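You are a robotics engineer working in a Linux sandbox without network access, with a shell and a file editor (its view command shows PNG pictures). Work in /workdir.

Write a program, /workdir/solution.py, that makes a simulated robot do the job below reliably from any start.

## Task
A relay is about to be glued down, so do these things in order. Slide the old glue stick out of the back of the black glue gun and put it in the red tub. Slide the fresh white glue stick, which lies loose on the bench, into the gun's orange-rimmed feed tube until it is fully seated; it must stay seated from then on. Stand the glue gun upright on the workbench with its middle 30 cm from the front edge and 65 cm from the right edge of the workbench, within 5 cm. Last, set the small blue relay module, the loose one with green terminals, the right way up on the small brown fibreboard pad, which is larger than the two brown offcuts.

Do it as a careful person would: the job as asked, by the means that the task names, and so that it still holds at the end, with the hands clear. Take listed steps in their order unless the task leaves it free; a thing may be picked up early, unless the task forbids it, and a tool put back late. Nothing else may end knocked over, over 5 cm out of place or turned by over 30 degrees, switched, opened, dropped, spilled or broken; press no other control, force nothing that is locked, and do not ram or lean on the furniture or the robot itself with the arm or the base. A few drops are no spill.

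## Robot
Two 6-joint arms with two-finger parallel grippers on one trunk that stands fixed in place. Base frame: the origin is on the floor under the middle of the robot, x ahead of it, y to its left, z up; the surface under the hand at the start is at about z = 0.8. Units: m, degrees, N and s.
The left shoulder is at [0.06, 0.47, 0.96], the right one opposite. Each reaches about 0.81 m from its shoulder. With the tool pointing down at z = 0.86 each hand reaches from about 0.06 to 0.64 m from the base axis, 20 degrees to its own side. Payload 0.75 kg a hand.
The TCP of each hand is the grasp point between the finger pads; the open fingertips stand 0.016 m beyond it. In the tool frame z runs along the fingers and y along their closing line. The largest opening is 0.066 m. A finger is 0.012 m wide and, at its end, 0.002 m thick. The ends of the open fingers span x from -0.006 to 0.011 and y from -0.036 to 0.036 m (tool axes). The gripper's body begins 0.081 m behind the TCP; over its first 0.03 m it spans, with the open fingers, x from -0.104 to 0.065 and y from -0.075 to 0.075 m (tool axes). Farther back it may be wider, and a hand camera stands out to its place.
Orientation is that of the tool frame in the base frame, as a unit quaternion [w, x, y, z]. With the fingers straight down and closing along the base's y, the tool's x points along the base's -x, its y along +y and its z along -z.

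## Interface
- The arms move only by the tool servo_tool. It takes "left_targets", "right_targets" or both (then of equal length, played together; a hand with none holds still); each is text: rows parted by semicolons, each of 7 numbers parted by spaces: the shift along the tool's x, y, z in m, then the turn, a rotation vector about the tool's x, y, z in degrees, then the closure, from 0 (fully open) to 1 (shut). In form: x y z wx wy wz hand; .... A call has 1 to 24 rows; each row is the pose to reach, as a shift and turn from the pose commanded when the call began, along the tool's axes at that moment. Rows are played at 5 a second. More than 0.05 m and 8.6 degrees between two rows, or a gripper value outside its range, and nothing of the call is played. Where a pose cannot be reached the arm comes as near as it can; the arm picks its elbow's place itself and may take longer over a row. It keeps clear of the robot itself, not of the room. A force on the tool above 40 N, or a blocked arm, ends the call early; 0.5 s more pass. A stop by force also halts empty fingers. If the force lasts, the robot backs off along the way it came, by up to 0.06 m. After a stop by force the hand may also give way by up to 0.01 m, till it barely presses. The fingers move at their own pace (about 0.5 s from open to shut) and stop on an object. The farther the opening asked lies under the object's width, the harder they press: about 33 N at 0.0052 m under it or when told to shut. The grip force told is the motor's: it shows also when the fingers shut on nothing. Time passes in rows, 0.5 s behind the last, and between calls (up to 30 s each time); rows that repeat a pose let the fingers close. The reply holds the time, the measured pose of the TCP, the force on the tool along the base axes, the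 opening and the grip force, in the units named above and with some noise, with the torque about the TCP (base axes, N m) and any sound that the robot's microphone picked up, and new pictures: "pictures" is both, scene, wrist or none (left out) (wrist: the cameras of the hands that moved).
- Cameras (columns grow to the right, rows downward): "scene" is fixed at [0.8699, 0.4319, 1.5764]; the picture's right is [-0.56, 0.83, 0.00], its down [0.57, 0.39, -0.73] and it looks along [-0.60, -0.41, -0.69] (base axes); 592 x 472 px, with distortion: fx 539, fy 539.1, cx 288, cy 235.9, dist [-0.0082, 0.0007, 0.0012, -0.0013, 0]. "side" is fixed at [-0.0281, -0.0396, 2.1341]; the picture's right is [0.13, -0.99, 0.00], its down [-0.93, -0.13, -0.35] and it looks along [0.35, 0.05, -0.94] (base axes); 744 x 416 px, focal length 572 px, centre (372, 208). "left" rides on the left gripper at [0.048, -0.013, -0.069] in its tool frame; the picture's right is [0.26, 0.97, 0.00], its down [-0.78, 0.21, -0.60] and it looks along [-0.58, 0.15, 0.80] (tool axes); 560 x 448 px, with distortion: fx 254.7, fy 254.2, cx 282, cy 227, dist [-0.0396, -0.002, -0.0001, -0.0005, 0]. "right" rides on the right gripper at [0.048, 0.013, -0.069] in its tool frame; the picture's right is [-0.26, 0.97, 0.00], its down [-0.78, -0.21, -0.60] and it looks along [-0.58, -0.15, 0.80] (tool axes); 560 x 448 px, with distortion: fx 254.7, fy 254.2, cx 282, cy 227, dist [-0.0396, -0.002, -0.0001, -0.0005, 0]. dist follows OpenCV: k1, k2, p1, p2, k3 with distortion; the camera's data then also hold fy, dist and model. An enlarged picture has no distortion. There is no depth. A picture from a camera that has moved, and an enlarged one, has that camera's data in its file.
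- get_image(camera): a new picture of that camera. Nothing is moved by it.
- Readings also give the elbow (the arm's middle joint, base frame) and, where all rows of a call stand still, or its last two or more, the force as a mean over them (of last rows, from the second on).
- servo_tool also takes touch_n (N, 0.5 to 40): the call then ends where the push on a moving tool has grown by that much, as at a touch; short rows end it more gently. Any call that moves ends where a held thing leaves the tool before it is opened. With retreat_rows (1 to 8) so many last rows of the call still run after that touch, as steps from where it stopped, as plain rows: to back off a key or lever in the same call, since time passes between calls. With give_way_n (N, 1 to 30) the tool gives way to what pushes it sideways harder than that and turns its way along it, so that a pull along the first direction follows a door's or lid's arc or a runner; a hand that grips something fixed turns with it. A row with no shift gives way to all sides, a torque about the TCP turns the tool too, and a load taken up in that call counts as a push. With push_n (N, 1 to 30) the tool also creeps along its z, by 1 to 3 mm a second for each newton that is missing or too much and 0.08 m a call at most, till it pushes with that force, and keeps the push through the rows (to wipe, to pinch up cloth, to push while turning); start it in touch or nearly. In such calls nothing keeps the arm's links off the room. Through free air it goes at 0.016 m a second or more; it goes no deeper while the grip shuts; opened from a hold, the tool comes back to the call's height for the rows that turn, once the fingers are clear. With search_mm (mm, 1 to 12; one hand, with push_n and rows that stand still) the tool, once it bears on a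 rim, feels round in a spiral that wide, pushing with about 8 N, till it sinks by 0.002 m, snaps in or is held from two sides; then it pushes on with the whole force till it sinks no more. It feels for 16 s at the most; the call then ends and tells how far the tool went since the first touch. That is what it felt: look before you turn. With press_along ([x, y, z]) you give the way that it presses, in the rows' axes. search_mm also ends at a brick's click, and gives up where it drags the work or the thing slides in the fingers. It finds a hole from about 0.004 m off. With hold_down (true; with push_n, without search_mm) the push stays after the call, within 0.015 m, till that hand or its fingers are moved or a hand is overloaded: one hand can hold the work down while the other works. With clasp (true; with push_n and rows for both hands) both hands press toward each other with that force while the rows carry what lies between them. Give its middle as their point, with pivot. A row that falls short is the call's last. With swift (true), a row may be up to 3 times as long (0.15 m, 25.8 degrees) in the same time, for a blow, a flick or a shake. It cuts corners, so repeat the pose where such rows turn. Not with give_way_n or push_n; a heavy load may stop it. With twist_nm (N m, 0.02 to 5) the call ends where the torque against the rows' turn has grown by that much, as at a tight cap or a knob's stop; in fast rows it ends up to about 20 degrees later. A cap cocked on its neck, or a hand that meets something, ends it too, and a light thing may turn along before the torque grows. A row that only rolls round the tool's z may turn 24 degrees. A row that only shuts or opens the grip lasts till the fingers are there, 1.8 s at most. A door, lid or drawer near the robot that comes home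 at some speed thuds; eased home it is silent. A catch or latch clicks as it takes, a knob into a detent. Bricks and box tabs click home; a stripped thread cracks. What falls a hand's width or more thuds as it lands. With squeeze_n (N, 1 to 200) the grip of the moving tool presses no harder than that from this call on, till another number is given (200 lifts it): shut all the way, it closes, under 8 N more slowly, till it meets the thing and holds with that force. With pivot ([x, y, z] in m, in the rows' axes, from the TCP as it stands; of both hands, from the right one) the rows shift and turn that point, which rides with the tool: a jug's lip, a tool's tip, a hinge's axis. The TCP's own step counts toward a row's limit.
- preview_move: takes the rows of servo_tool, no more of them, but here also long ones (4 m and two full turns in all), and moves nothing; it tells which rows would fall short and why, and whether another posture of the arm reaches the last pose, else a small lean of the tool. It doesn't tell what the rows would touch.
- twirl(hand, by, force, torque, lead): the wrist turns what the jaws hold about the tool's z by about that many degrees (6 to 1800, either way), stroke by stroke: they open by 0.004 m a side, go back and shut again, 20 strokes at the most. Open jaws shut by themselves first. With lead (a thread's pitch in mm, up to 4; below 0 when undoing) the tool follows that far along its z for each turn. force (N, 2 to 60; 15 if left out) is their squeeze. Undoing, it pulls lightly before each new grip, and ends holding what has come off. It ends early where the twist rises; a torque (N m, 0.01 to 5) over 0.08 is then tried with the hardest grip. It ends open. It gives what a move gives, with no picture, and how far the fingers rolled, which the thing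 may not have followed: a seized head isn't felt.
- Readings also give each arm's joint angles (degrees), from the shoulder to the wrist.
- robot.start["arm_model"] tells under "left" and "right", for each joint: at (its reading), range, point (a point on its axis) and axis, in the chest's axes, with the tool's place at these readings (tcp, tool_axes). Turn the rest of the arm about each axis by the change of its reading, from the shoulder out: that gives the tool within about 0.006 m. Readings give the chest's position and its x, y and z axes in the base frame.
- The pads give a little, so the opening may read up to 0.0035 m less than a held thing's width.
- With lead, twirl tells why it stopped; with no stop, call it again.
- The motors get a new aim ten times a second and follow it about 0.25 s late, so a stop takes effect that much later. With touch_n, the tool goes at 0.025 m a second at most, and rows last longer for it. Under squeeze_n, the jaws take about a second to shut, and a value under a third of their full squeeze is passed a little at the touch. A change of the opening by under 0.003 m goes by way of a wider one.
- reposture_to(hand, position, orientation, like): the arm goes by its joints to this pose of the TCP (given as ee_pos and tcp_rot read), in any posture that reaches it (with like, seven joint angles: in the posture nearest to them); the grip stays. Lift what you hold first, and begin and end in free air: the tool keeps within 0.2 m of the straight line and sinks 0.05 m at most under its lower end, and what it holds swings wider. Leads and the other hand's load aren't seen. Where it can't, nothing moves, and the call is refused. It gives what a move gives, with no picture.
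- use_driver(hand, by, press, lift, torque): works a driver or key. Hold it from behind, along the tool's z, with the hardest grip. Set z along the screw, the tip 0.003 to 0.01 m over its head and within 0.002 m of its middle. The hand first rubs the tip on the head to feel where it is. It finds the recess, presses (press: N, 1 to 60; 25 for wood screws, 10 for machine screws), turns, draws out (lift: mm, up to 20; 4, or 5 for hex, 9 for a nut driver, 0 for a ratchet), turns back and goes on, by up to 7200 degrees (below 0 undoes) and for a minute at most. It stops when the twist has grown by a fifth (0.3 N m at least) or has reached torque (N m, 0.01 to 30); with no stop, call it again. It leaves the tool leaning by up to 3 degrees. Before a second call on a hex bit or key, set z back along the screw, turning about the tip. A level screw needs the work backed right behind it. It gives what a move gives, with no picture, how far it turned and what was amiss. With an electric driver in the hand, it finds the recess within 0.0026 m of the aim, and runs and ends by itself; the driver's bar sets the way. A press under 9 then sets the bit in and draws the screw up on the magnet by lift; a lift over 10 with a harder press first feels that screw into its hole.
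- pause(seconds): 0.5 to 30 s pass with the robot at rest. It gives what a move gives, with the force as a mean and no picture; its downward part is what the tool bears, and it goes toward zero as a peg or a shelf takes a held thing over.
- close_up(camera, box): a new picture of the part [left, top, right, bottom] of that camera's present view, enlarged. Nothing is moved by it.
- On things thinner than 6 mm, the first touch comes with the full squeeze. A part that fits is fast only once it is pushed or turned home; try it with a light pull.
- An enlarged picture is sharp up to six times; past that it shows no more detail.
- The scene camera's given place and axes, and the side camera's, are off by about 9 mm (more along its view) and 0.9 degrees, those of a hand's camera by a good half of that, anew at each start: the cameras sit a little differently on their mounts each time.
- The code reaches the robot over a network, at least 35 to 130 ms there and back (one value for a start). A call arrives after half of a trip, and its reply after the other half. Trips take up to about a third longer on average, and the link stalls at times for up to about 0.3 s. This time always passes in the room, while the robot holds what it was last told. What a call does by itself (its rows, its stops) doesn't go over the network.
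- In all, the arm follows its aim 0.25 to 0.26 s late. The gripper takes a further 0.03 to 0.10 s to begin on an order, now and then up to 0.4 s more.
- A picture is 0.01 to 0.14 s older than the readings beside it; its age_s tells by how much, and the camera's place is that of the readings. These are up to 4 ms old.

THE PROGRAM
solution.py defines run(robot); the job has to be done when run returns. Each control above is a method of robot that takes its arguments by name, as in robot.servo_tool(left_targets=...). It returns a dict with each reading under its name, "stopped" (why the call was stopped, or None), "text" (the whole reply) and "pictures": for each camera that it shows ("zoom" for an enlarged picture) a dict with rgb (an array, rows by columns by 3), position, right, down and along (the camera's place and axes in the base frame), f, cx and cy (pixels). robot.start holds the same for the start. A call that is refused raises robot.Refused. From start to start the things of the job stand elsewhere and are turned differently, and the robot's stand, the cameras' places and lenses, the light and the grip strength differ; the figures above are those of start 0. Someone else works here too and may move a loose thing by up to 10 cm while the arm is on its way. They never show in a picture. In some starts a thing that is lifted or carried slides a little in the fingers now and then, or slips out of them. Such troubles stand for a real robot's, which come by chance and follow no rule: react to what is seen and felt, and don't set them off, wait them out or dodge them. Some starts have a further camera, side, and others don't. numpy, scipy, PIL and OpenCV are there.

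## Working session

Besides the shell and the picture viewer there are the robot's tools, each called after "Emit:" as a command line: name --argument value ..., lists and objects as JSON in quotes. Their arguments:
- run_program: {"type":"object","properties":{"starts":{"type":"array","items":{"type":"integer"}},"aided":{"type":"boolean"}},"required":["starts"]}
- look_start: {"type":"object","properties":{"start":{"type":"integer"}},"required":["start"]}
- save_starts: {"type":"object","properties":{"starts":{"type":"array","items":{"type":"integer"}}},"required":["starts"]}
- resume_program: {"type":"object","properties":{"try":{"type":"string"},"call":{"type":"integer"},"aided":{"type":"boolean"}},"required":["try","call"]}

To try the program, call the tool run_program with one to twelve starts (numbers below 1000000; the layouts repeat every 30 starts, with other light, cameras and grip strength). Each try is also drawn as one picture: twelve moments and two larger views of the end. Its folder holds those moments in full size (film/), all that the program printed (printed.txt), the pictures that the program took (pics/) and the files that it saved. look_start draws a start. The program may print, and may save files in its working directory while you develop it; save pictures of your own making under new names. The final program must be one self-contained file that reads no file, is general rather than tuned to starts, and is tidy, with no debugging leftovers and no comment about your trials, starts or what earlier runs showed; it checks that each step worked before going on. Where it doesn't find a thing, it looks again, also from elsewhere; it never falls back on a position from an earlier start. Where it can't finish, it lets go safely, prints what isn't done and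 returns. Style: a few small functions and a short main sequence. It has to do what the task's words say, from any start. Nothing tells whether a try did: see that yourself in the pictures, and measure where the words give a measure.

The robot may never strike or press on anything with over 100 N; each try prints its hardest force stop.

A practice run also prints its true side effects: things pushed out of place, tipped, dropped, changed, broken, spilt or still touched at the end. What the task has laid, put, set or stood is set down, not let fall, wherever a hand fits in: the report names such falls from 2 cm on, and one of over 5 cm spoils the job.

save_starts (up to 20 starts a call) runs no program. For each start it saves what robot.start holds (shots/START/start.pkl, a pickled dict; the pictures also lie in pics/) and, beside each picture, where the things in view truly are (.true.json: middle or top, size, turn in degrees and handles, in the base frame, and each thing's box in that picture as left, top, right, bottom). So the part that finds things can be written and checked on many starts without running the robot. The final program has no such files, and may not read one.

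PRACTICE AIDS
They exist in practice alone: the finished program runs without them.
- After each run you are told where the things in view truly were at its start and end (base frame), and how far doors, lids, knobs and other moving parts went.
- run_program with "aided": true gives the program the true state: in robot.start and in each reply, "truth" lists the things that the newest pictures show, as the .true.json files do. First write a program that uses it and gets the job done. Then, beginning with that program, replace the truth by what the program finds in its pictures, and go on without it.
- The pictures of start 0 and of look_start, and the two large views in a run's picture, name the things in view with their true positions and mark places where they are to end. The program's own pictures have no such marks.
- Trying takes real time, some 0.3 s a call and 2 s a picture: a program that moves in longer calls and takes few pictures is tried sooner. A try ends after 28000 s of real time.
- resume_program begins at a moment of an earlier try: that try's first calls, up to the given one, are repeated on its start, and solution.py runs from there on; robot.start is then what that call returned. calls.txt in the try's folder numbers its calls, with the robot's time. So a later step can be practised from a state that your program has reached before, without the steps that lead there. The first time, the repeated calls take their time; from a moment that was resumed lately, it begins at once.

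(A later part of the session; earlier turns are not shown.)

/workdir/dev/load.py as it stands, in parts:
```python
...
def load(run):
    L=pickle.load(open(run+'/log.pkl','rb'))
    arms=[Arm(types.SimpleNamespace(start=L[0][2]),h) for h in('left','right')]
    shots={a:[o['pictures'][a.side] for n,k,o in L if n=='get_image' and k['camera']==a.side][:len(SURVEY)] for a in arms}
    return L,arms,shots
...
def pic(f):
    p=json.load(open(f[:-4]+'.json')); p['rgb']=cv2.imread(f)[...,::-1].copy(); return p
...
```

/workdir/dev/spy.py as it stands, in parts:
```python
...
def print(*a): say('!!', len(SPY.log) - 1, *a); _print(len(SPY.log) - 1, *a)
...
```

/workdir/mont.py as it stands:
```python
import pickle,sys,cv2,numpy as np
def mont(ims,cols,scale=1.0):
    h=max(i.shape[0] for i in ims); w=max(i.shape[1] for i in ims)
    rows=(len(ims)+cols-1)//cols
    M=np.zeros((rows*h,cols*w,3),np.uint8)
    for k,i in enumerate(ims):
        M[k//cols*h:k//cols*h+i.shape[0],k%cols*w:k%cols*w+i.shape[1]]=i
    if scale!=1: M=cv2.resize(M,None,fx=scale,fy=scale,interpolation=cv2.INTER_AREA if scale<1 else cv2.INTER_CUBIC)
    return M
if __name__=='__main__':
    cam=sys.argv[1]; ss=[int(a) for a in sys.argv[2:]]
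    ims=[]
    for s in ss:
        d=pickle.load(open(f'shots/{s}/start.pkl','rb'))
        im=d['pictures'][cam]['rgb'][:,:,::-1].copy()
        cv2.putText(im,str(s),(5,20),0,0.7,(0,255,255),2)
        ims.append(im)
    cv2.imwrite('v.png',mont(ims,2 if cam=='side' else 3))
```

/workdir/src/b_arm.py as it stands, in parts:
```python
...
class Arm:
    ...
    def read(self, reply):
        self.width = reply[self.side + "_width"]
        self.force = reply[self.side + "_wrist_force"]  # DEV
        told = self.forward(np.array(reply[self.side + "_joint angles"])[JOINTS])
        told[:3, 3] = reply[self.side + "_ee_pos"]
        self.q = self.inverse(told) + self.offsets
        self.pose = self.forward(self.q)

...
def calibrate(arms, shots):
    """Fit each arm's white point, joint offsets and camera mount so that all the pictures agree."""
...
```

```bash
cd /workdir && cat src/e_job.py
```

```text
# ---------------------------------------------------------------- planning

MIDDLE = np.array([0.42, 0.02, BENCH])  # both hands work well here
CORD = xyz(np.arange(-0.18, -0.07, 0.01), 0, 0.005)  # in the gun's frame
LIFT = 0.03
Way = namedtuple("Way", "cost arm start grasp goal low")


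def vantages(arm, axis, slants, distances):
    """Hand poses that look at a pose from all round its x axis and slantwise along it, with their strain."""
    hands = every(axis, spin(x=ROUND), spin(y=180 - np.array(slants)), spin(z=ROUND[::2]), inv(arm.sight(distances)))
    costs = arm.strain(hands) + 15 * norm(place(hands - axis), axis=1)
    return hands[np.isfinite(costs)], costs[np.isfinite(costs)]


class Scene:
    """The arms, what lies where, and the easiest ways among it."""

    def __init__(self, robot):
        self.arms = left, right = Arm(robot, "left"), Arm(robot, "right")
        left.other, right.other = right, left
        self.gun, self.relay, self.tub, self.pad = make_gun(), make_relay(), make_tub(), make_pad()
        self.old, self.fresh = make_stick("old stick", 0.009), make_stick("fresh stick", 0.013)
        self.things = [self.gun, self.tub, self.fresh, self.relay, self.pad]
        self.goal = self.top = self.depth = None

    def add_clutter(self, ground, beyond):
        """What else stands on the bench is kept clear of; neither it nor what lies beyond is a thing of the job."""
        clutter = make_fixture([ground + (0, 0, height) for height in (0.005, 0.022, 0.04)])
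        self.things.append(clutter)
        self.relay.decoys = self.pad.decoys = decoys = [clutter, make_fixture([beyond])]
        self.old.decoys, self.fresh.decoys = [*decoys, self.fresh], [*decoys, self.tub]

    def gap(self, points, *ignored):
        """How near each set of points comes to anything on the bench but the ignored things."""
        rest = [posed(thing.pose, thing.points) for thing in self.things if thing not in ignored]
        return cKDTree(np.vstack(rest)).query(points, distance_upper_bound=0.06)[0].min(-1)

    def effort(self, arm, hands, opening, *ignored):
        """The strain of hand poses and of getting there, with a charge for coming near anything."""
        cost = arm.strain(hands) + (arm.strain(shift(z=0.05) @ hands) + arm.strain(hands @ shift(z=-0.1))) / 2
        points = posed(hands[np.isfinite(cost)], hand_points(opening))
        room = np.minimum(self.gap(points, *ignored), points[:, 20:, 2].min(1) - BENCH)
        cost[np.isfinite(cost)] += np.where(room > 0.008, 3 * ramp(room, 0.025, 0.008), np.inf)
        return cost

    def table(self, arm, thing, starts, goals, base):
        """The cost of taking a thing up and putting it down, by grasp, start and goal."""
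        grip = thing.grip
        up = self.effort(arm, starts @ grip.poses[:, None], grip.opening, thing) + grip.costs[:, None]
        return up[..., None] + self.effort(arm, goals @ grip.poses[:, None], grip.opening, thing, base)[:, None]

    def plan(self, thing, starts, goals, costs=0.0, base=None):
        """The easiest way for a thing from a start to a goal, low over the bench where that is free."""
        ways = []
        for arm in self.arms:
            table = self.table(arm, thing, starts, goals, base) + costs
            best = np.unravel_index(np.argsort(table, None)[:200], table.shape)
            grasp, start, goal = thing.grip.poses[best[0]], starts[best[1]], goals[best[2]]
            path = shift(z=LIFT) @ [between(start @ grasp, goal @ grasp, share) for share in np.linspace(0, 1, 12)]
            extra = self.effort(arm, path, thing.grip.width, thing, base).mean(0)
            low = (extra < 6) & (self.gap(posed(path @ inv(grasp), thing.points[::5]), thing, base).min(0) > 0.007)
            ways += map(Way, table[best] + np.where(low, extra, 6), itertools.repeat(arm), start, grasp, goal, low)
        return min(ways, key=lambda way: way.cost)

    def easiest(self, arm, goals, costs=0.0):
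        """The goal to which the arm can best bring its load."""
        costs = costs + self.effort(arm, goals @ inv(arm.held), arm.load.grip.opening, arm.load)
        if not np.isfinite(costs.min()):
            raise Trouble(f"there is no place in reach for the {arm.load.name}")
        return goals[costs.argmin()]

    def footprint(self, poses, *leads):
        """Points on the bench under the gun, and under any leads of it, at these poses."""
        return posed(poses, np.vstack([self.gun.points[::7] * (1, 1, 0), *leads]))

    def track(self, poses):
        """Points on the bench that the gun and its cord pass over on their way to these poses."""
        way = [between(self.gun.pose, poses, share) for share in np.linspace(0, 1, 10)]
        return np.concatenate([self.footprint(stage, CORD) for stage in way], -2)

    def work_places(self):
        """Poses for the gun, away from its final place, where both hands can get at it, with their costs."""
        places = self.top[(norm(self.top - MIDDLE, axis=1) < 0.12) & (norm(self.top - self.goal, axis=1) > 0.075)]
        poses = every(shift(*places.T), spin(z=(165, 180)))
        room, track = self.gap(self.footprint(poses, CORD), self.gun, self.fresh), self.track(poses)
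        costs = (norm(place(poses) - MIDDLE, axis=1) / 0.06) ** 2 + 5 * ramp(room, 0.04, 0.015)
        costs += self.fresh.within(0.04, track) + 3 * self.relay.within(0.015, track)
        return poses, np.where(room > 0.015, costs, np.inf)

    def final_places(self):
        """Poses for the gun at its final place, with a charge where its stiff cord would push against something."""
        poses = every(shift(*self.goal), spin(z=range(150, 201, 5)))
        return poses, 10 * ramp(self.gap(posed(poses, 1.5 * CORD), self.gun, self.fresh), 0.06, 0)

    def free_places(self, thing, *tracks):
        """Poses for a thing on bare bench, near both hands and off the gun's ground and any tracks, with their costs."""
        poses = every(shift(*self.top[norm(self.top - MIDDLE, axis=1) < 0.3][::3].T), spin(z=ROUND[::2]))
        points, ground = posed(poses, thing.points[::5]), np.vstack([self.footprint(self.gun.pose, CORD), *tracks])
        room = np.minimum(self.gap(points, thing), cKDTree(ground).query(points)[0].min(1) - 0.02)
        room = np.minimum(room, points[..., 0].min(1) - self.top[:, 0].min())
        costs = (norm(place(poses) - MIDDLE + (0.08, 0, 0), axis=1) / 0.15) ** 2 + 6 * ramp(room, 0.06, 0.01)
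        best = np.argsort(np.where(room > 0.02, costs, np.inf))[:150]
        return poses[best], costs[best]

    def stopovers(self, thing, goals, base, *tracks):
        """Free places for a thing, with their costs and those of going on from there to a goal."""
        places, costs = self.free_places(thing, *tracks)
        return places, costs + np.min([self.table(arm, thing, places, goals, base) for arm in self.arms], (0, 1, 3))

    def tub_places(self):
        turns = spin(z=[way + skew for way in (0, 180) for skew in (-32, 32)])
        return every(self.tub.pose @ shift(z=0.019), turns, spin(y=13), spin(x=ROUND), shift(0.003, 0, -STICK_RADIUS))

    def seats(self, depth=SEAT_DEPTH, rolls=ROUND):
        return every(self.gun.pose @ MOUTH @ shift(depth), spin(x=rolls), inv(TIP))

    def watch_places(self, arm):
        """Two poses from which this arm sees the feed tube's mouth from different sides, past the other arm."""
        mouth, other = self.gun.pose @ MOUTH, cKDTree(arm.other.body(arm.other.q))
        hands, costs = vantages(arm, mouth, (20, 30, 40), (0.22, 0.28))
        eyes, q = place(hands @ arm.mount), arm.inverse(hands)
        screen = cKDTree(posed(arm.other.pose, hand_points(arm.other.width)))
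        costs += 10 * ramp(screen.query(np.linspace(posed(mouth, xyz(-0.03, 0, 0)), eyes, 16)[4:])[0].min(0), 0.05, 0.02)
        costs += 10 * ramp(arm.body(q)[..., 2].min(1), OVERHEAD, OVERHEAD - 0.1)

        def crowding(start, end):
            way = np.linspace(start, end, 5)
            room = other.query(arm.body(way.reshape(-1, 6)), distance_upper_bound=0.1)[0].min(1)
            return 20 * ramp(room.reshape(way.shape[:-1]).min(0), 0.09, 0.02) ** 2

        costs += crowding(q, q)
        best = np.argsort(costs)[:240:4]
        sides = unit(posed(inv(mouth), eyes[best])[:, 1:])
        pairs = costs[best] + (costs[best] + crowding(arm.q, q[best]) + norm(q[best] - arm.q, axis=1) / 500)[:, None]
        pairs += 8 * (sides @ sides.T) ** 4 + crowding(q[best], q[best, None]) + norm(q[best] - q[best, None], axis=2) / 200
        say("watch cost", pairs.min().round(1), "cos", (sides @ sides.T).flat[pairs.argmin()].round(2))
        return hands[best[list(np.unravel_index(pairs.argmin(), pairs.shape))]]


# ---------------------------------------------------------------- looking

# Hand places for looking over the bench: x, y (to the arm's own side), z, yaw (outward), lean.
SURVEY = [(0.27, 0.1, 1.1, -10, 0), (0.33, 0.12, 1.02, -100, 0), (0.47, 0.15, 1.04, -70, 20),
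          (0.48, 0.06, 1.03, -25, 35), (0.35, 0.2, 0.99, 25, 25), (0.43, 0.22, 1.1, 5, 3), (0.27, 0.46, 1.12, 0, 0)]
TILES = list(itertools.product((0.3, 0.48, 0.66), np.arange(-0.45, 0.5, 0.18)))
SURE, TALL = 0.3, 0.05


def visit(arm, x, y, z, yaw, lean):
    pose = shift(x, arm.sign * y, z) @ spin(z=arm.sign * yaw) @ spin(y=180 - lean)
    if norm(place(arm.pose - pose)) > 0.05:
        arm.travel(pose)
    return arm


def park(*arms):
    for arm in arms:
        visit(arm, *SURVEY[-1]).anchor()


def tour(arms):
    park(*arms)
    return {arm: [visit(arm, *stop).shoot() for stop in SURVEY] for arm in arms}


def bareness(views, points):
    """The share of the views in which these points show the bench's own white; grazing views count for little."""
    seen = np.array([view.sees(points) * ramp(unit(place(view.camera) - points)[..., 2], 0.25, 0.5) for view in views])
    return np.sum(seen * [view.sample(points, white) for view in views], 0) / (seen.sum(0) + 0.1)


def bench_corner(views):
    """The pose of the bench's front right corner, from the steepest rises to the bench's white."""
    def edge(frames, along, across):
        bare = [bareness(views, sheet(frame, along, across)) for frame in frames]
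        rises = np.median(ndimage.gaussian_filter1d(bare, 2, order=1), 1)
        if rises.max() < 0.02:
            raise Trouble("the bench's edges are not in sight")
        k, column = np.unravel_index(rises.argmax(), rises.shape)
        return frames[k] @ shift(along[column])

    front = edge(every(shift(z=BENCH), spin(z=range(-15, 16))), np.arange(0.05, 0.45, 0.004), np.arange(-0.5, 0.5, 0.02))
    return edge([front @ spin(z=90)], np.arange(-0.95, -0.45, 0.004), np.arange(-0.35, -0.01, 0.01)) @ spin(z=-90)


def nearer(scene, point):
    return min(scene.arms, key=lambda arm: norm(arm.shoulder - point))


def look(arm, point, slants=(35, 45, 55, 65, 80)):
    park(arm.other)
    hands, costs = vantages(arm, shift(*point) @ spin(y=90), slants, (0.3, 0.4, 0.55))
    high = posed(hands, arm.hull())[..., 2].min(1) > OVERHEAD - 0.01
    costs += 4 * hands[:, 2, 2] + norm(arm.inverse(hands) - arm.q, axis=1) / 200
    if high.any():
        arm.travel(hands[high][costs[high].argmin()])
    return arm.view(arm.shoot())


def likely_places(scene, thing):
    """Where a thing was last seen, then where a tour of the whole bench suggests."""
    yield thing.middle()
    views = [arm.view(picture) for arm, shots in tour(scene.arms).items() for picture in shots]
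    yield place(thing.spot(views, TILES, 0.1)[1])


def find(scene, thing):
    """Look for a thing at each likely place, with one hand and then with the other."""
    for point in likely_places(scene, thing):
        for arm in (nearer(scene, point), nearer(scene, point).other):
            thing.views = [look(arm, point)]
            score, pose = thing.spot(thing.views, grid(point, 1, 0.09).reshape(-1, 3), 0.045)
            if score > SURE:
                thing.pose = pose
                note("find", thing, score)
                return
            say("not found", thing.name, score)
    raise Trouble(f"the {thing.name} is not in sight")


def confirm(arm, thing):
    """Is a thing still where it was, as seen from where the hand is? Its pose is refined."""
    before, view = thing.pose, arm.view(arm.shoot())
    score, pose = thing.spot([view], [place(before)], 0.02, bearing(before[:, 0]))
    if score < SURE / 2 or norm(place(pose - before)) > 0.015 + thing.height / 15:
        say("not confirmed", thing.name, score, place(pose - before) * 1000)
        return False
    if thing.height > TALL:
        thing.refine([view])
    else:
        thing.pose = min(pose @ inv(before) @ thing.turns(), key=lambda turn: norm(turn - before))
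    note("confirm", thing, score)
    return norm(angles(inv(before) @ thing.pose)) < 15


def at_hand(arm, thing):
    """Does a thing still lie right before the open fingers? A tall one's pose is refined."""
    views = [arm.view(arm.shoot())]
    if thing.height > TALL:
        thing.refine(views)
    score, _ = thing.match(views, place(thing.pose), 0.005, thing.grain, [bearing(thing.pose[:, 0])])
    note("at_hand", thing, score)
    return score > SURE


def face(arm, thing, hand):
    """Bring the hand, turned as in that pose, to where it has a close look at a thing."""
    arm.travel(shift(*thing.middle() - place(hand @ arm.sight(0.2))) @ hand)
    return arm


def tint_share(scene, thing, tint):
    """The share of a thing's floor that shows a tint when seen from straight above."""
    floor = sheet(thing.pose @ shift(z=0.005), *np.linspace(-0.9, 0.9, 100) * thing.points.max(0)[:2, None])
    return look(nearer(scene, thing.middle()), thing.middle(), (85, 90)).sample(floor, tint).mean()


def watch_tube(scene, arm, whole=False):
    """Enlarged views of the feed tube from two sides. The gun's pose is corrected by its rim, and as a whole if asked."""
    gun, close, wide = scene.gun, [], []
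    for hand in scene.watch_places(arm):
        arm.travel(hand)
        close.append(arm.zoom(posed(gun.pose @ MOUTH, xyz(-0.028, 0, 0)), 0.11))
        if whole:
            wide.append(arm.view(arm.shoot()))
    if whole:
        gun.refine(wide)
        note("refined", gun, 0)
    mouth = gun.pose @ MOUTH
    DUMP.append((close, mouth, arm.other.pose @ arm.other.held @ TIP if arm.other.load else None))
    gun.pose = shift(*place(sighted(close, mouth, ring_gauge) - mouth)) @ gun.pose
    note("rim", gun, 0)
    return close


def inspect_gun(scene):
    """Measure the gun's pose and how deep a stick is in its feed tube (zero for none), unless that was just done."""
    if scene.depth is not None:
        return
    find(scene, scene.gun)
    arm = nearer(scene, scene.gun.middle())
    park(arm.other)
    views = watch_tube(scene, arm, whole=True)
    outward = scene.gun.pose @ MOUTH @ spin(z=180)
    rear = inv(outward) @ sighted(views, outward @ shift(STICK_LENGTH - SEAT_DEPTH), end_gauge, 0.028, 0.04)
    foot = rear @ shift(-place(rear)[0])
    say("rear", place(rear) * 1000, angles(rear), "foot", place(foot) * 1000)
    scene.depth = STICK_LENGTH - place(rear)[0] if norm(place(foot)) < 0.003 and norm(angles(rear)) < 8 else 0


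def gun_stands(scene, spot, within):
    """Whether the gun is seen upright near that spot."""
    if norm(place(scene.gun.pose) - spot) > within:
        find(scene, scene.gun)
        return False
    inspect_gun(scene)
    return norm(place(scene.gun.pose) - spot) < within and scene.gun.pose[2, 2] > np.cos(np.radians(3.5))


# ---------------------------------------------------------------- handling

def seize(thing, way, loose=True):
    """Close the fingers on a thing. One that lies flat on the bench is pinched from the bench up."""
    if not np.isfinite(way.cost):
        raise Trouble(f"the {thing.name} is out of reach")
    arm, thing.pose = way.arm, way.start
    park(arm.other)
    face(arm, thing, thing.pose @ way.grasp)
    if loose and not confirm(arm, thing):
        raise Trouble(f"the {thing.name} is no longer where it was")
    arm.fingers(thing.grip.opening)
    arm.glide(thing.pose @ way.grasp @ shift(z=-0.014 - thing.grip.width))
    if loose and not at_hand(arm, thing):
        raise Trouble(f"the {thing.name} is not before the fingers")
    hand = thing.pose @ way.grasp
    arm.creep(arm.line(shift(z=-0.003 * (thing.middle()[2] < BENCH + 0.005)) @ hand))
    peek(place(arm.pose))
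    arm.fingers(0)
    arm.load, arm.held = thing, inv(arm.pose) @ thing.pose
    say("closed", thing.name, arm.side, round(way.cost, 1), way.low, arm.width, place(inv(hand) @ arm.pose) * 1000, arm.force)
    return arm


def seize_in_gun(scene, stick, goals):
    """Close the fingers on the stick in the feed tube, after a look at it by that hand's own camera."""
    way, before = scene.plan(stick, scene.seats(scene.depth), goals), scene.gun.pose
    park(way.arm.other)
    watch_tube(scene, way.arm)
    say("own look", place(scene.gun.pose - before) * 1000)
    return seize(stick, way._replace(start=scene.gun.pose @ inv(before) @ way.start), loose=False)


def release(arm):
    """Ease off, open the fingers a little at a time and draw the hand back."""
    opening, arm.load = arm.load.grip.opening if arm.load else arm.width, None
    arm.ease(arm.resting(arm.q))
    arm.fingers(min(arm.width + 0.008, opening))
    arm.fingers(opening)
    arm.glide(arm.pose @ shift(z=-0.06))
    arm.fingers(FULL_OPENING)


def put(arm, goal, low=False):
    end = goal @ inv(arm.held)
    if not low:
        arm.travel(shift(z=2 * LIFT) @ end)
    arm.glide(shift(z=LIFT) @ end)
    arm.creep(arm.line(shift(z=-0.002) @ end))
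    arm.load.pose = goal
    say("down", arm.width, place(arm.pose - end) * 1000)
    peek(place(arm.pose), 0.2)
    release(arm)


def lift(thing, way):
    arm = seize(thing, way)
    arm.glide(shift(z=LIFT) @ arm.pose, 0.03)
    return arm


def move(thing, way):
    put(lift(thing, way), way.goal, way.low)


def uncover(scene, thing):
    """Find a loose thing. If lifting it could tip the gun, stand the gun elsewhere and begin anew."""
    gun = scene.gun
    find(scene, thing)
    if thing.within(0.02, scene.footprint(gun.pose)):
        poses, costs = scene.work_places()
        move(gun, scene.plan(gun, gun.turns(), poses, costs + 20 * thing.within(0.05, scene.footprint(poses, CORD)), thing))
        raise Trouble(f"the {thing.name} lay at the glue gun's feet")


def way_for(scene, thing, goals, base=None):
    """The way for a loose thing to a goal; if no one arm can well do that, it is first moved part of the way."""
    uncover(scene, thing)
    way = scene.plan(thing, thing.turns(), goals, 0, base)
    if way.cost > 10:
        first = scene.plan(thing, thing.turns(), *scene.stopovers(thing, goals, base))
        say("direct", way.cost, "stopover", first.cost)
        if first.cost + 9 < way.cost:
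            move(thing, first)
            find(scene, thing)
            return scene.plan(thing, thing.turns(), goals, 0, base)
    return way


def entry(scene, arm):
    """Where the held stick's tip is in the frame of the feed tube's mouth."""
    return place(inv(scene.gun.pose @ MOUTH) @ arm.pose @ arm.held @ TIP)


def thread(scene, arm, roll):
    """Edge the held stick into the feed tube, lined up by the other hand's camera and aimed off by any miss seen."""
    def hand(depth):
        return scene.gun.pose @ MOUTH @ shift(depth, *aim) @ spin(x=roll) @ inv(arm.held @ TIP)

    def sight(ahead):
        tip = arm.pose @ arm.held @ TIP
        return inv(tip) @ sighted(watch_tube(scene, arm.other), tip, end_gauge, 0.045, ahead)

    aim = np.zeros(2)
    arm.travel(hand(-0.03))
    for _ in range(10):
        arm.glide(hand(-0.022), 0.02)
        error = sight(0.012)
        arm.held = arm.held @ TIP @ error @ inv(TIP)
        say("tip fix", place(error) * 1000, angles(error))
        if norm(place(error)) > 0.004:
            continue
        for depths in (np.linspace(-0.022, -0.008, 8), np.linspace(-0.008, 0.008, 17)):
            arm.creep(hand(depths), place(arm.held @ TIP))
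            say("   entered", entry(scene, arm) * 1000)
            arm.held = arm.held @ shift(0, *np.clip(place(sight(0))[1:], -0.003, 0.003))
            say("   seen", entry(scene, arm) * 1000, "aim", aim * 1000)
        depth, *miss = entry(scene, arm)
        if depth > 0.0045 and norm(miss) < 0.003:
            return
        aim -= 0.4 * np.clip(miss, -0.003, 0.003)
    raise Trouble("the fresh stick does not find the feed tube")


def slide(arm, length):
    """Move the held stick along its own axis."""
    arm.glide(arm.pose @ arm.held @ shift(length) @ inv(arm.held), 0.02)


def let_go(scene):
    """set down whatever is still held and bring both hands clear"""
    for arm in sorted(scene.arms, key=lambda arm: arm.closure):
        arm.anchor()
        if arm.load:
            arm.load.pose = arm.pose @ arm.held
        if arm.holding() and arm.load is scene.gun:
            put(arm, shift(*place(arm.load.pose)[:2], BENCH) @ spin(z=bearing(arm.load.pose[:, 0])), low=True)
        elif arm.holding():
            slide(arm, -0.07 * (scene.gun.distance(place(arm.load.pose @ TIP)) < 0.03))
            put(arm, scene.easiest(arm, *scene.free_places(arm.load)))
        elif arm.closure or place(arm.pose)[2] < OVERHEAD - 0.05:
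            release(arm)
        park(arm)
    return True


# ---------------------------------------------------------------- the steps
# Each step looks first: it returns True if it sees its work done, and otherwise takes it further.

def survey(scene):
    """find the bench and the things on it"""
    def locate(thing):
        score, thing.pose = thing.spot(views, TILES, 0.1)
        note("survey", thing, score)
        if score < SURE:
            find(scene, thing)

    shots = tour(scene.arms)
    calibrate(scene.arms, shots)
    views = [arm.view(picture) for arm in scene.arms for picture in shots[arm]]
    corner = bench_corner(views)
    top = sheet(corner, np.arange(0.02, 0.6, 0.01), np.arange(0.02, 1.2, 0.01))
    taken = top[ndimage.binary_opening(bareness(views, top) < 0.3, np.ones((2, 2)))]
    for thing in (scene.gun, scene.tub, scene.relay, scene.pad):
        locate(thing)
        taken = taken[cKDTree(posed(thing.pose, thing.points)[:, :2]).query(taken[:, :2])[0] > 0.025 + thing.height / 3]
    scene.add_clutter(taken, sheet(corner, np.arange(-0.1, -0.005, 0.01), np.arange(0, 1.5, 0.01)).reshape(-1, 3))
    locate(scene.fresh)
    scene.goal, scene.top = posed(corner, xyz(0.3, 0.65, 0)), top[::2, ::2].reshape(-1, 3)
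    return True


def side_seats(scene):
    """Poses of a seated stick that a hand holds from the side, leaving the view from above free."""
    return scene.seats(rolls=ROUND[abs(abs(ROUND) - 80) < 45])


def fetch_gun(scene):
    """bring the glue gun within reach of both hands"""
    gun, fresh = scene.gun, scene.fresh
    if gun_stands(scene, MIDDLE, 0.13) and gun.pose[0, 0] < -0.8:
        return True
    way = scene.plan(gun, gun.turns(), *scene.work_places(), fresh)
    track = scene.track(way.goal)
    if fresh.within(0.04, track):
        uncover(scene, fresh)
        gun.pose = way.goal
        places, gun.pose = scene.stopovers(fresh, side_seats(scene), None, track), way.start
        move(fresh, scene.plan(fresh, fresh.turns(), *places))
    move(gun, way)
    return False


def stick_in_tub(scene):
    find(scene, scene.tub)
    return tint_share(scene, scene.tub, streak) > 0.025


def discard_old(scene):
    """slide the old stick out of the gun and put it in the tub"""
    old, tub = scene.old, scene.tub
    inspect_gun(scene)
    if scene.depth:
        arm = seize_in_gun(scene, old, scene.tub_places())
        slide(arm, -scene.depth - 0.013)
    elif old.pose is None:
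        raise Trouble("no stick is seen in the gun")
    elif stick_in_tub(scene):
        return True
    else:
        arm = lift(old, way_for(scene, old, scene.tub_places()))
    for _ in range(3):
        if confirm(face(arm, tub, scene.easiest(arm, scene.tub_places()) @ inv(arm.held)), tub):
            break
        find(scene, tub)
        park(arm.other)
    put(arm, scene.easiest(arm, scene.tub_places()))
    return False


def feed_fresh(scene):
    """slide the fresh stick into the feed tube until it is seated"""
    fresh = scene.fresh
    inspect_gun(scene)
    if scene.depth > SEAT_DEPTH - 0.003:
        return True
    if scene.depth:
        arm = seize_in_gun(scene, fresh, scene.seats())
    else:
        way = way_for(scene, fresh, side_seats(scene))
        arm = lift(fresh, way)
        thread(scene, arm, angles(inv(scene.gun.pose @ MOUTH) @ way.goal)[0])
    slide(arm, SEAT_DEPTH - entry(scene, arm)[0])
    note("slid", scene.gun, 0)
    release(arm)
    return False


def stand_gun(scene):
    """stand the glue gun at its place with the fresh stick still seated"""
    gun = scene.gun
    if gun_stands(scene, scene.goal, 0.025):
        scene.fresh.pose = scene.seats()[0]
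        return feed_fresh(scene)
    move(gun, scene.plan(gun, gun.turns(), *scene.final_places(), scene.fresh))
    return False


def set_relay(scene):
    """set the relay the right way up on the pad"""
    relay, pad = scene.relay, scene.pad
    find(scene, pad)
    if norm(place(relay.pose - pad.pose)) < 0.1:
        find(scene, relay)
        say("on pad", place(inv(pad.pose) @ relay.pose) * 1000)
    if norm(place(relay.pose - pad.pose)) > 0.012:
        move(relay, way_for(scene, relay, every(pad.pose @ shift(z=pad.height), spin(z=ROUND)), pad))
        return False
    if tint_share(scene, pad, green) < 0.005:
        raise Trouble("its green terminals are not seen on top")
    return True


def attempt(robot, scene, step):
    """What a step returns, or None after a mishap."""
    try:
        return step(scene)
    except (Trouble, robot.Refused) as trouble:
        print(f"While trying to {step.__doc__}: {trouble}")
        return None


def achieve(robot, scene, step):
    """Repeat a step until it is seen to be done, letting go after every mishap."""
    for _ in range(10):
        done = attempt(robot, scene, step)
        if done:
            return True
        scene.depth = None
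        if done is None and not any(attempt(robot, scene, let_go) for _ in range(3)):
            break
    return False


def run(robot):
    scene = Scene(robot)
    steps = [survey, fetch_gun, discard_old, feed_fresh, stand_gun, set_relay, stand_gun]
    while steps and achieve(robot, scene, steps[0]):
        steps.pop(0)
    achieve(robot, scene, let_go)
    for step in dict.fromkeys(steps):
        print("Not done:", step.__doc__)
```

```bash
cd /workdir && ls runs/049_start860/pics | head -50; cat mp.py; cat dev/load.py; cat mk.sh; cat final.py
```

```text
000_left.json
000_left.png
000_right.json
000_right.png
000_scene.json
000_scene.png
000_side.json
000_side.png
007_left.json
007_left.png
010_left.json
010_left.png
012_left.json
012_left.png
014_left.json
014_left.png
017_left.json
017_left.png
019_left.json
019_left.png
021_left.json
021_left.png
024_right.json
024_right.png
026_right.json
026_right.png
029_right.json
029_right.png
031_right.json
031_right.png
033_right.json
033_right.png
036_right.json
036_right.png
038_right.json
038_right.png
042_left.json
042_left.png
046_left.json
046_left.png
050_left.json
050_left.png
056_right.json
056_right.png
065_left.json
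065_left.png
069_left.json
069_left.png
074_right.json
074_right.png
import sys,cv2,glob,os
from mont import mont
# mp.py run cols scale patterns...
a=sys.argv[1].split(':'); run=glob.glob(f'runs/{int(a[0]):03d}_start'+(a[1] if len(a)>1 else '*'))[0]; cols=int(sys.argv[2]); sc=float(sys.argv[3])
fs=[]
for p in sys.argv[4:]: fs+=sorted(glob.glob(f'{run}/{p}.png' if '/' in p else f'{run}/pics/{p}.png'))
ims=[]
for f in fs:
    im=cv2.imread(f); cv2.putText(im,os.path.basename(f)[:-4],(5,20),0,0.7,(0,255,255),2); ims.append(im)
cv2.imwrite('v.png',mont(ims,cols,sc)); print(len(ims))
import pickle,types,glob,sys,os,time
os.environ['OMP_NUM_THREADS']='1'
for f in sorted(glob.glob('src/*.py')): exec(compile(open(f).read(),f,'exec'))
np.set_printoptions(suppress=True,linewidth=200,precision=2)
sys.path.insert(0,'.')
from mont import mont
def load(run):
    L=pickle.load(open(run+'/log.pkl','rb'))
    arms=[Arm(types.SimpleNamespace(start=L[0][2]),h) for h in('left','right')]
    shots={a:[o['pictures'][a.side] for n,k,o in L if n=='get_image' and k['camera']==a.side][:len(SURVEY)] for a in arms}
    return L,arms,shots
def truth(o,name):
    return [t for t in o['truth'] if t['name']==name]
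import json
def pic(f):
    p=json.load(open(f[:-4]+'.json')); p['rgb']=cv2.imread(f)[...,::-1].copy(); return p
def from_pics(run):
    """A calibrated scene from an unaided run's pictures."""
    n=run.split('start')[1]; st=pickle.load(open(f'shots/{n}/start.pkl','rb'))
    sc=Scene(types.SimpleNamespace(start=st))
    shots={a:[pic(f) for f in sorted(glob.glob(f'{run}/pics/*_{a.side}.png'))[1:8]] for a in sc.arms}
    if os.path.exists(f'shots/{n}/cal.pkl'):
        for a,c in zip(sc.arms,pickle.load(open(f'shots/{n}/cal.pkl','rb'))): a.offsets,a.mount,a.white=c
    else:
        calibrate(sc.arms,shots); pickle.dump([(a.offsets,a.mount,a.white) for a in sc.arms],open(f'shots/{n}/cal.pkl','wb'))
    sc.truth={t['name']:t for t in json.load(open(f'shots/{n}/pics/000_scene.true.json'))['things']}
    return sc,shots
def draw(v,thing,pose,col,im=None):
    im=np.ascontiguousarray(np.uint8(np.clip(v.rgb*200,0,255))[...,::-1]) if im is None else im
    for part in thing.parts: cv2.polylines(im,[cv2.convexHull(np.int32(v.pixels(posed(pose,part))))],True,col,1)
    return im
# mk.sh [peek|nopeek] [experiment]
cat src/*.py $2 dev/spy.py > solution.py
[ "$1" = nopeek ] && sed -i 's/^PEEK = True/PEEK = False/' solution.py
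python -m py_compile solution.py
import re,glob
s=''.join(open(f).read() for f in sorted(glob.glob('src/*.py')))
out=[l for l in s.split('\n') if not re.match(r'\s*(say|note|peek|DUMP\.append)\(',l) and not l.endswith('# DEV')]
open('solution.py','w').write('\n'.join(out).rstrip('\n')+'\n')
```

```bash
cd /workdir && python mp.py 49:860 2 1 050_left 056_right 074_right 029_right
```

```text
4
```

View /workdir/v.png

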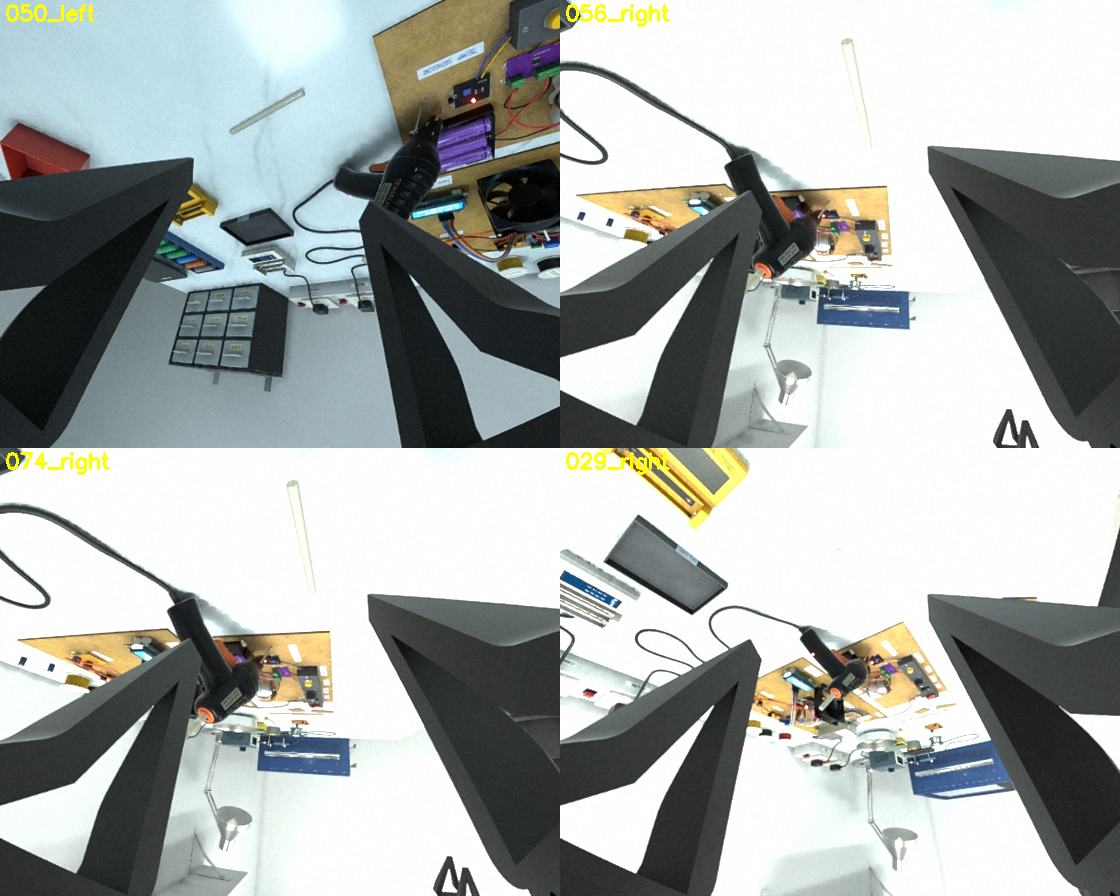

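```bash
cd /workdir && cat dev/t_iv.py; cat dev/t_mar2.py; ls sets | head; ls sets | wc -l; python - <<'E'
exec(open('dev/load.py').read())
L,arms,shots=load('runs/049_start860')
calibrate(arms,shots)
for a in arms: print(a.white)
p=pic('runs/049_start860/pics/056_right.png')
print(p['rgb'][60,283:303].T); print(p['rgb'][100,290:310].T); print(p['rgb'][135,296:316].T)
E
```

```text
exec(open('dev/load.py').read())
S=[pickle.load(open(f,'rb')) for f in sorted(glob.glob('sets/*.pkl'))]
def plainness(s,v): return ndimage.minimum_filter((s<0.3)&(v>0.35),5)
def A(h,s,v): return near_hue(h,45,60)*ramp(s,0.01,0.11)*plainness(s,v)
B=ivory
def mkC(lo,hi):
    def C(h,s,v):
        y=s*np.cos(np.radians(h-50)); return ramp(y-ndimage.grey_opening(y,31),lo,hi)*plainness(s,v)
    return C
def mkE(lo,hi):
    def E(h,s,v):
        y=s*np.cos(np.radians(h-50)); return ramp(np.minimum(y-ndimage.grey_opening(y,31),y+0.01),lo,hi)*plainness(s,v)
    return E
def D(h,s,v): return np.maximum(A(h,s,v),B(h,s,v))
def mkF(k,lo,hi,size=31):
    def F(h,s,v):
        y=near_hue(h,45,60)*s; shade=v*(1-y)**k+0.01
        return ramp(y,0.01,0.06)*plainness(s,v)*ramp(ndimage.grey_closing(shade,size)/shade,lo,hi)
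    return F
T=dict(A=A,B=B,F3=mkF(3,1.12,1.32),F4=mkF(4,1.15,1.4),F4w=mkF(4,1.15,1.4,45),F6=mkF(6,1.2,1.5,45))
if __name__=='__main__':
  th=make_stick('s',0.01); R={}
  for d in S:
    sc,shots=from_pics(d['run'])
    for level in eval(sys.argv[1]):
        for k,f in enumerate(d['files']):
            if k==1 or k==2 and d['run'][5:8] in ('023','024'): continue
            a=sc.arms['right' in f]; g=1 if level is None else level/white_point(shots[a]).mean(); G=lambda p:dict(p,rgb=np.uint8(np.clip(p['rgb']*np.float32(g),0,255)))
            a.white=white_point([G(dict(rgb=s['rgb'][::2,::2])) for s in shots[a]]); a.width=0.024 if k==2 else 0.066; v=a.view(G(pic(f)))
            for name,t in T.items():
                th.tint=t; s,_=th.match([v],d['c'],0.008,0.002,d['yaw']+np.arange(-3,4,1.5)); R.setdefault((str(level),k,name),[]).append((round(float(s),2),d['n']))
  for key in sorted(R): r=sorted(R[key]); print(key,r[:4],r[len(r)//10][0],r[len(r)//2][0])
# true and best false scores in every recorded look at the pad, the relay, the tub and the stick
exec(open('dev/load.py').read())
R={}
for f in sorted(glob.glob('sets/*.pkl'))[int(sys.argv[1])::2]:
    d=pickle.load(open(f,'rb')); sc,shots=from_pics(d['run']); sc.add_clutter(d['ground'],d['beyond'])
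    for a in sc.arms: a.white=white_point(shots[a])
    for k,p in d['poses'].items(): getattr(sc,k).pose=p
    fs=[f for f in sorted(glob.glob(d['run']+'/pics/*.png')) if not os.path.basename(f).startswith('000') and 'zoom' not in f][14:]
    def looks(c):
        out=[]
        for f in fs:
            a=sc.arms['right' in f]; p=json.load(open(f[:-4]+'.json')); l=posed(inv(a.forward(a.joints_of(p)+a.offsets)@a.sight(0)),c)
            if norm(l[:2])<0.025 and l[2]>0.27: out.append(f)
        return out
    P=d['poses']; pl=looks(place(P['pad']))
    for name,th,pose,L in [('pad',sc.pad,P['pad'],pl[:1]),('pad+',sc.pad,P['pad'],pl[1:][-3:-2]),('relay+',sc.relay,P['pad'],pl[1:][-2:-1]),('relay',sc.relay,P['relay'],looks(place(P['relay']))[:1]),('tub',sc.tub,P['tub'],looks(place(P['tub'])+(0,0,.02))[:1]),('fresh',sc.fresh,P['fresh'],looks(place(P['fresh']))[:1])]:
        for f in L:
            v=sc.arms['right' in f].view(pic(f)); old=th.pose; th.pose=None
            s,p=th.spot([v],[place(pose)],0.02); keep=th.decoys; th.decoys=[*keep,make_fixture([posed(p,th.points),posed(p,block(*np.ptp(th.points,axis=0)))])]
            s2,p2=th.spot([v],grid(place(pose),1,0.09).reshape(-1,3),0.045); th.decoys=keep; th.pose=old
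            R.setdefault(name,[]).append((round(float(s),2),round(float(s2),2),d['n'],os.path.basename(f)[:-4]))
pickle.dump(R,open(f'/tmp/mar{sys.argv[1]}.pkl','wb'))
10027.pkl
105002.pkl
107.pkl
108.pkl
109.pkl
110.pkl
11018.pkl
111.pkl
112.pkl
113.pkl
57
[179.   209.34 219.45]
[260.05 265.1  255.  ]
[[255 255 234 251 254 254 253 254 255 254 251 239 215 227 250 254 255 255 255 255]
 [255 255 238 254 255 253 252 254 254 253 252 246 225 238 255 255 255 255 255 255]
 [255 252 223 238 243 247 251 253 250 243 236 226 208 227 251 255 255 255 255 255]]
[[255 255 255 255 243 250 252 255 255 255 254 253 238 214 255 254 254 253 255 255]
 [255 255 255 255 249 253 253 254 255 255 255 255 244 222 255 255 254 252 255 254]
 [255 255 254 252 234 238 241 249 254 255 248 241 224 207 254 255 254 252 255 255]]
[[255 254 255 252 252 253 251 248 252 255 255 255 250 228 239 252 255 255 255 254]
 [255 255 255 254 253 254 252 250 254 255 255 255 255 236 246 255 255 255 255 252]
 [254 254 255 254 250 250 243 236 242 248 252 251 240 220 235 253 255 255 253 253]]
```

```bash
cd /workdir && for s in 937 845 852 933 968 856; do echo == $s; grep -E "own look|at_hand|confirm|!!|not found|survey fresh" runs/049_start$s/say.txt | cut -c1-110; done
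```

```text
== 937
[32] survey fresh stick 0.55 at [427. -53. 800.] 129.7 lean 0.0 err [ 6.   1.  -0.5] -0.3 tilt 0
[38] confirm glue gun 0.72 at [627.9  49.1 800. ] 115.6 lean -1.3 err [ 7.7 -2.4 -0.9] 2.6 tilt 0
[41] at_hand glue gun 0.69 at [629.3  50.1 800.1] 115.5 lean -2.4 err [ 8.  -2.  -0.9] 2.5 tilt 0
own look [ 1.5  4.8 -0.3]
[106] confirm tub 0.87 at [ 448. -343.  800.] 135.2 lean 0.0 err [4. 1. 0.] 0.2 tilt 0
[147] confirm fresh stick 0.74 at [426.6 -52.6 800. ] 129.5 lean 0.0 err [ 5.6  1.4 -0.5] -0.5 tilt 0
[150] at_hand fresh stick 0.61 at [426.6 -52.6 800. ] 129.5 lean 0.0 err [ 5.6  1.4 -0.5] -0.5 tilt 0
[232] confirm glue gun 0.76 at [397.3  50.8 800. ] 158.6 lean -1.1 err [ 4.9 -3.3  1.1] -1.4 tilt 1
[235] at_hand glue gun 0.73 at [394.7  52.8 800.1] 156.8 lean 1.5 err [3.3 1.2 1.2] -3.2 tilt 1
[290] confirm relay 0.79 at [260.  -18.7 800. ] 25.3 lean 0.0 err [ 6.  -1.7  0.5] -0.7 tilt 0
[293] at_hand relay 0.75 at [260.  -18.7 800. ] 25.3 lean 0.0 err [ 6.  -1.7  0.5] -0.7 tilt 0
== 845
[32] survey fresh stick 0.61 at [423.6  -7.2 800. ] 134.5 lean 0.0 err [ 6.6  0.8 -0.5] -0.5 tilt 0
[43] confirm fresh stick 0.81 at [425.   -7.2 800. ] -45.3 lean 0.0 err [ 8.   0.8 -0.5] -0.3 tilt 0
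[46] at_hand fresh stick 0.86 at [425.   -7.2 800. ] -45.3 lean 0.0 err [ 8.   0.8 -0.5] -0.3 tilt 0
[74] confirm glue gun 0.76 at [628.  153.4 800. ] 114.9 lean -0.8 err [ 8.3  2.1 -0.9] 1.9 tilt 0
[77] at_hand glue gun 0.69 at [628.9 152.2 800. ] 114.0 lean -0.9 err [ 9.1  0.8 -0.9] 1.0 tilt 0
own look [-0.2 -2.8 -0.1]
[143] confirm tub 0.85 at [ 411.  -167.5  800. ] 86.6 lean 0.0 err [ 7.  -1.5  0. ] -0.4 tilt 0
[184] confirm fresh stick 0.81 at [300.  -70.6 800. ] 89.6 lean 0.0 err [ 7.  -0.6 -0.5] -0.4 tilt 15
[187] at_hand fresh stick 0.51 at [300.  -70.6 800. ] 89.6 lean 0.0 err [ 7.  -0.6 -0.5] -0.4 tilt 15
[304] confirm glue gun 0.82 at [412.4  10.8 800. ] 161.9 lean 0.4 err [6.5 0.2 1.1] -1.1 tilt 1
[307] at_hand glue gun 0.78 at [412.2  10.8 800. ] 162.3 lean 0.3 err [6.3 0.1 1.1] -0.7 tilt 1
[358] confirm relay 0.85 at [360.7 102.8 800. ] -162.5 lean 0.0 err [6.7 0.8 0.5] 0.5 tilt 0
[361] at_hand relay 0.78 at [360.7 102.8 800. ] -162.5 lean 0.0 err [6.7 0.8 0.5] 0.5 tilt 0
== 852
[32] survey fresh stick 0.45 at [314.   1. 800.] 172.8 lean 0.0 err [-4.   1.  -0.5] -0.2 tilt 0
[38] confirm glue gun 0.77 at [617.4 102.2 800. ] 115.2 lean 0.3 err [-1.3  1.3 -0.9] 2.2 tilt 0
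[41] at_hand glue gun 0.73 at [618.2 104.  800. ] 114.8 lean -0.4 err [-1.2  2.9 -0.9] 1.8 tilt 0
own look [-0.3  0.2 -0.6]
[102] confirm tub 0.85 at [ 365.5 -210.5  800. ] 31.7 lean 0.0 err [-3.5  1.5  0. ] -0.3 tilt 0
[144] confirm fresh stick 0.80 at [314.6   1.  800. ] -6.6 lean 0.0 err [-3.4  1.  -0.5] 0.4 tilt 0
[147] at_hand fresh stick 0.77 at [314.6   1.  800. ] -6.6 lean 0.0 err [-3.4  1.  -0.5] 0.4 tilt 0
[224] confirm glue gun 0.70 at [440.3  45.  800. ] 157.9 lean 0.8 err [-6.4  1.8  1.1] -2.1 tilt 1
[227] at_hand glue gun 0.66 at [439.5  44.1 800. ] 158.0 lean 2.2 err [-6.7  2.2  1.1] -2.0 tilt 1
[279] confirm relay 0.77 at [308.   69.5 800. ] 131.8 lean 0.0 err [-4.   1.5  0.5] -1.2 tilt 0
[282] at_hand relay 0.74 at [308.   69.5 800. ] 131.8 lean 0.0 err [-4.   1.5  0.5] -1.2 tilt 0
== 933
[32] survey fresh stick 0.64 at [527.   45.6 800. ] 55.9 lean 0.0 err [ 3.  -2.4 -0.5] -0.1 tilt 0
[42] confirm fresh stick 0.81 at [527.   45.6 800. ] 55.6 lean 0.0 err [ 3.  -2.4 -0.5] -0.4 tilt 0
[45] at_hand fresh stick 0.78 at [527.   45.6 800. ] 55.6 lean 0.0 err [ 3.  -2.4 -0.5] -0.4 tilt 0
[75] confirm glue gun 0.68 at [623.6  98.6 800. ] 114.9 lean -1.0 err [ 3.6 -2.9 -0.9] 1.9 tilt 0
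[78] at_hand glue gun 0.70 at [623.2  98.6 800. ] 113.5 lean -0.9 err [ 3.4 -2.8 -0.9] 0.5 tilt 0
own look [ 0.6  0.8 -0.1]
[143] confirm tub 0.84 at [ 451.5 -256.   800. ] 109.8 lean 0.0 err [ 0.5 -2.   0. ] -0.2 tilt 0
[184] confirm fresh stick 0.79 at [ 435.4 -117.   800. ] 1.4 lean 0.0 err [ 1.4 -1.   0.5] 0.4 tilt 45
[187] at_hand fresh stick 0.68 at [ 435.4 -117.   800. ] 1.4 lean 0.0 err [ 1.4 -1.   0.5] 0.4 tilt 45
[304] confirm glue gun 0.77 at [413.   20.3 800. ] 162.6 lean -0.7 err [ 0.8 -1.4  1.1] 0.6 tilt 1
[307] at_hand glue gun 0.81 at [413.6  21.6 800. ] 163.4 lean -1.7 err [ 1.  -1.   1.1] 1.4 tilt 1
[362] confirm relay 0.80 at [285.5 -65.5 800. ] -66.6 lean 0.0 err [ 2.5 -2.5  0.5] -0.6 tilt 0
[365] at_hand relay 0.76 at [285.5 -65.5 800. ] -66.6 lean 0.0 err [ 2.5 -2.5  0.5] -0.6 tilt 0
== 968
[32] survey fresh stick 0.57 at [460.6 -43.2 800. ] 113.7 lean 0.0 err [-3.4  0.8 -0.5] 0.7 tilt 0
[42] confirm fresh stick 0.83 at [460.6 -44.2 800. ] 113.5 lean 0.0 err [-3.4 -0.2 -0.5] 0.5 tilt 0
[45] at_hand fresh stick 0.68 at [460.6 -44.2 800. ] 113.5 lean 0.0 err [-3.4 -0.2 -0.5] 0.5 tilt 0
[74] confirm glue gun 0.75 at [617.5  50.8 800. ] 114.6 lean -0.1 err [-1.5 -0.2 -0.9] 1.6 tilt 0
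[77] at_hand glue gun 0.72 at [617.8  49.9 800. ] 113.7 lean -0.1 err [-1.2 -1.1 -0.9] 0.7 tilt 0
own look [ 1.4 -2.5 -2.1]
[139] confirm tub 0.85 at [ 310.  -297.5  800. ] 88.0 lean 0.0 err [-4.  -0.5  0. ] 0.0 tilt 0
[181] confirm fresh stick 0.84 at [325.  -68.4 800. ] 120.3 lean 0.0 err [-4.  -0.4  0.5] 0.3 tilt 15
[184] at_hand fresh stick 0.71 at [325.  -68.4 800. ] 120.3 lean 0.0 err [-4.  -0.4  0.5] 0.3 tilt 15
[375] confirm glue gun 0.77 at [476.5  14.  800. ] 160.5 lean 0.1 err [-4.5  0.1  1.1] -0.5 tilt 1
[378] at_hand glue gun 0.80 at [476.8  14.7 800. ] 161.1 lean -0.1 err [-4.2  0.6  1.1] 0.1 tilt 1
[430] confirm relay 0.83 at [360.8  41.  800. ] 22.4 lean 0.0 err [-5.2  2.   0.5] -0.6 tilt 0
[433] at_hand relay 0.79 at [360.8  41.  800. ] 22.4 lean 0.0 err [-5.2  2.   0.5] -0.6 tilt 0
== 856
[32] survey fresh stick 0.44 at [453.6  17.6 800. ] 99.4 lean 0.0 err [-6.4 -2.4 -0.5] 0.4 tilt 0
[41] confirm fresh stick 0.78 at [454.6  20.2 800. ] -81.7 lean 0.0 err [-5.4  0.2 -0.5] -0.7 tilt 0
[44] at_hand fresh stick 0.73 at [454.6  20.2 800. ] -81.7 lean 0.0 err [-5.4  0.2 -0.5] -0.7 tilt 0
[73] confirm glue gun 0.72 at [613.8 146.7 800. ] 110.1 lean -1.1 err [-6.3 -4.6 -0.9] -2.9 tilt 0
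[76] at_hand glue gun 0.59 at [614.1 147.1 800. ] 110.6 lean -1.0 err [-5.9 -4.3 -0.9] -2.4 tilt 0
own look [-0.5 -2.8  3. ]
[142] confirm tub 0.84 at [ 394. -218.  800.] 121.1 lean 0.0 err [-8. -3.  0.] 0.1 tilt 0
[182] confirm fresh stick 0.79 at [283.2 -79.  800. ] 90.4 lean 0.0 err [-6.8 -5.   0.5] -0.6 tilt 15
[185] at_hand fresh stick 0.65 at [283.2 -79.  800. ] 90.4 lean 0.0 err [-6.8 -5.   0.5] -0.6 tilt 15
[260] confirm glue gun 0.77 at [429.1  11.9 800. ] 168.2 lean -1.3 err [-4.2 -3.4  1.1] 1.2 tilt 1
[263] at_hand glue gun 0.66 at [429.5  11.5 800. ] 168.3 lean -0.9 err [-3.7 -3.4  1.1] 1.3 tilt 1
[315] confirm relay 0.81 at [379.2  97.3 800. ] -113.1 lean 0.0 err [-3.8 -4.7  0.5] -0.1 tilt 0
[318] at_hand relay 0.71 at [379.2  97.3 800. ] -113.1 lean 0.0 err [-3.8 -4.7  0.5] -0.1 tilt 0
```

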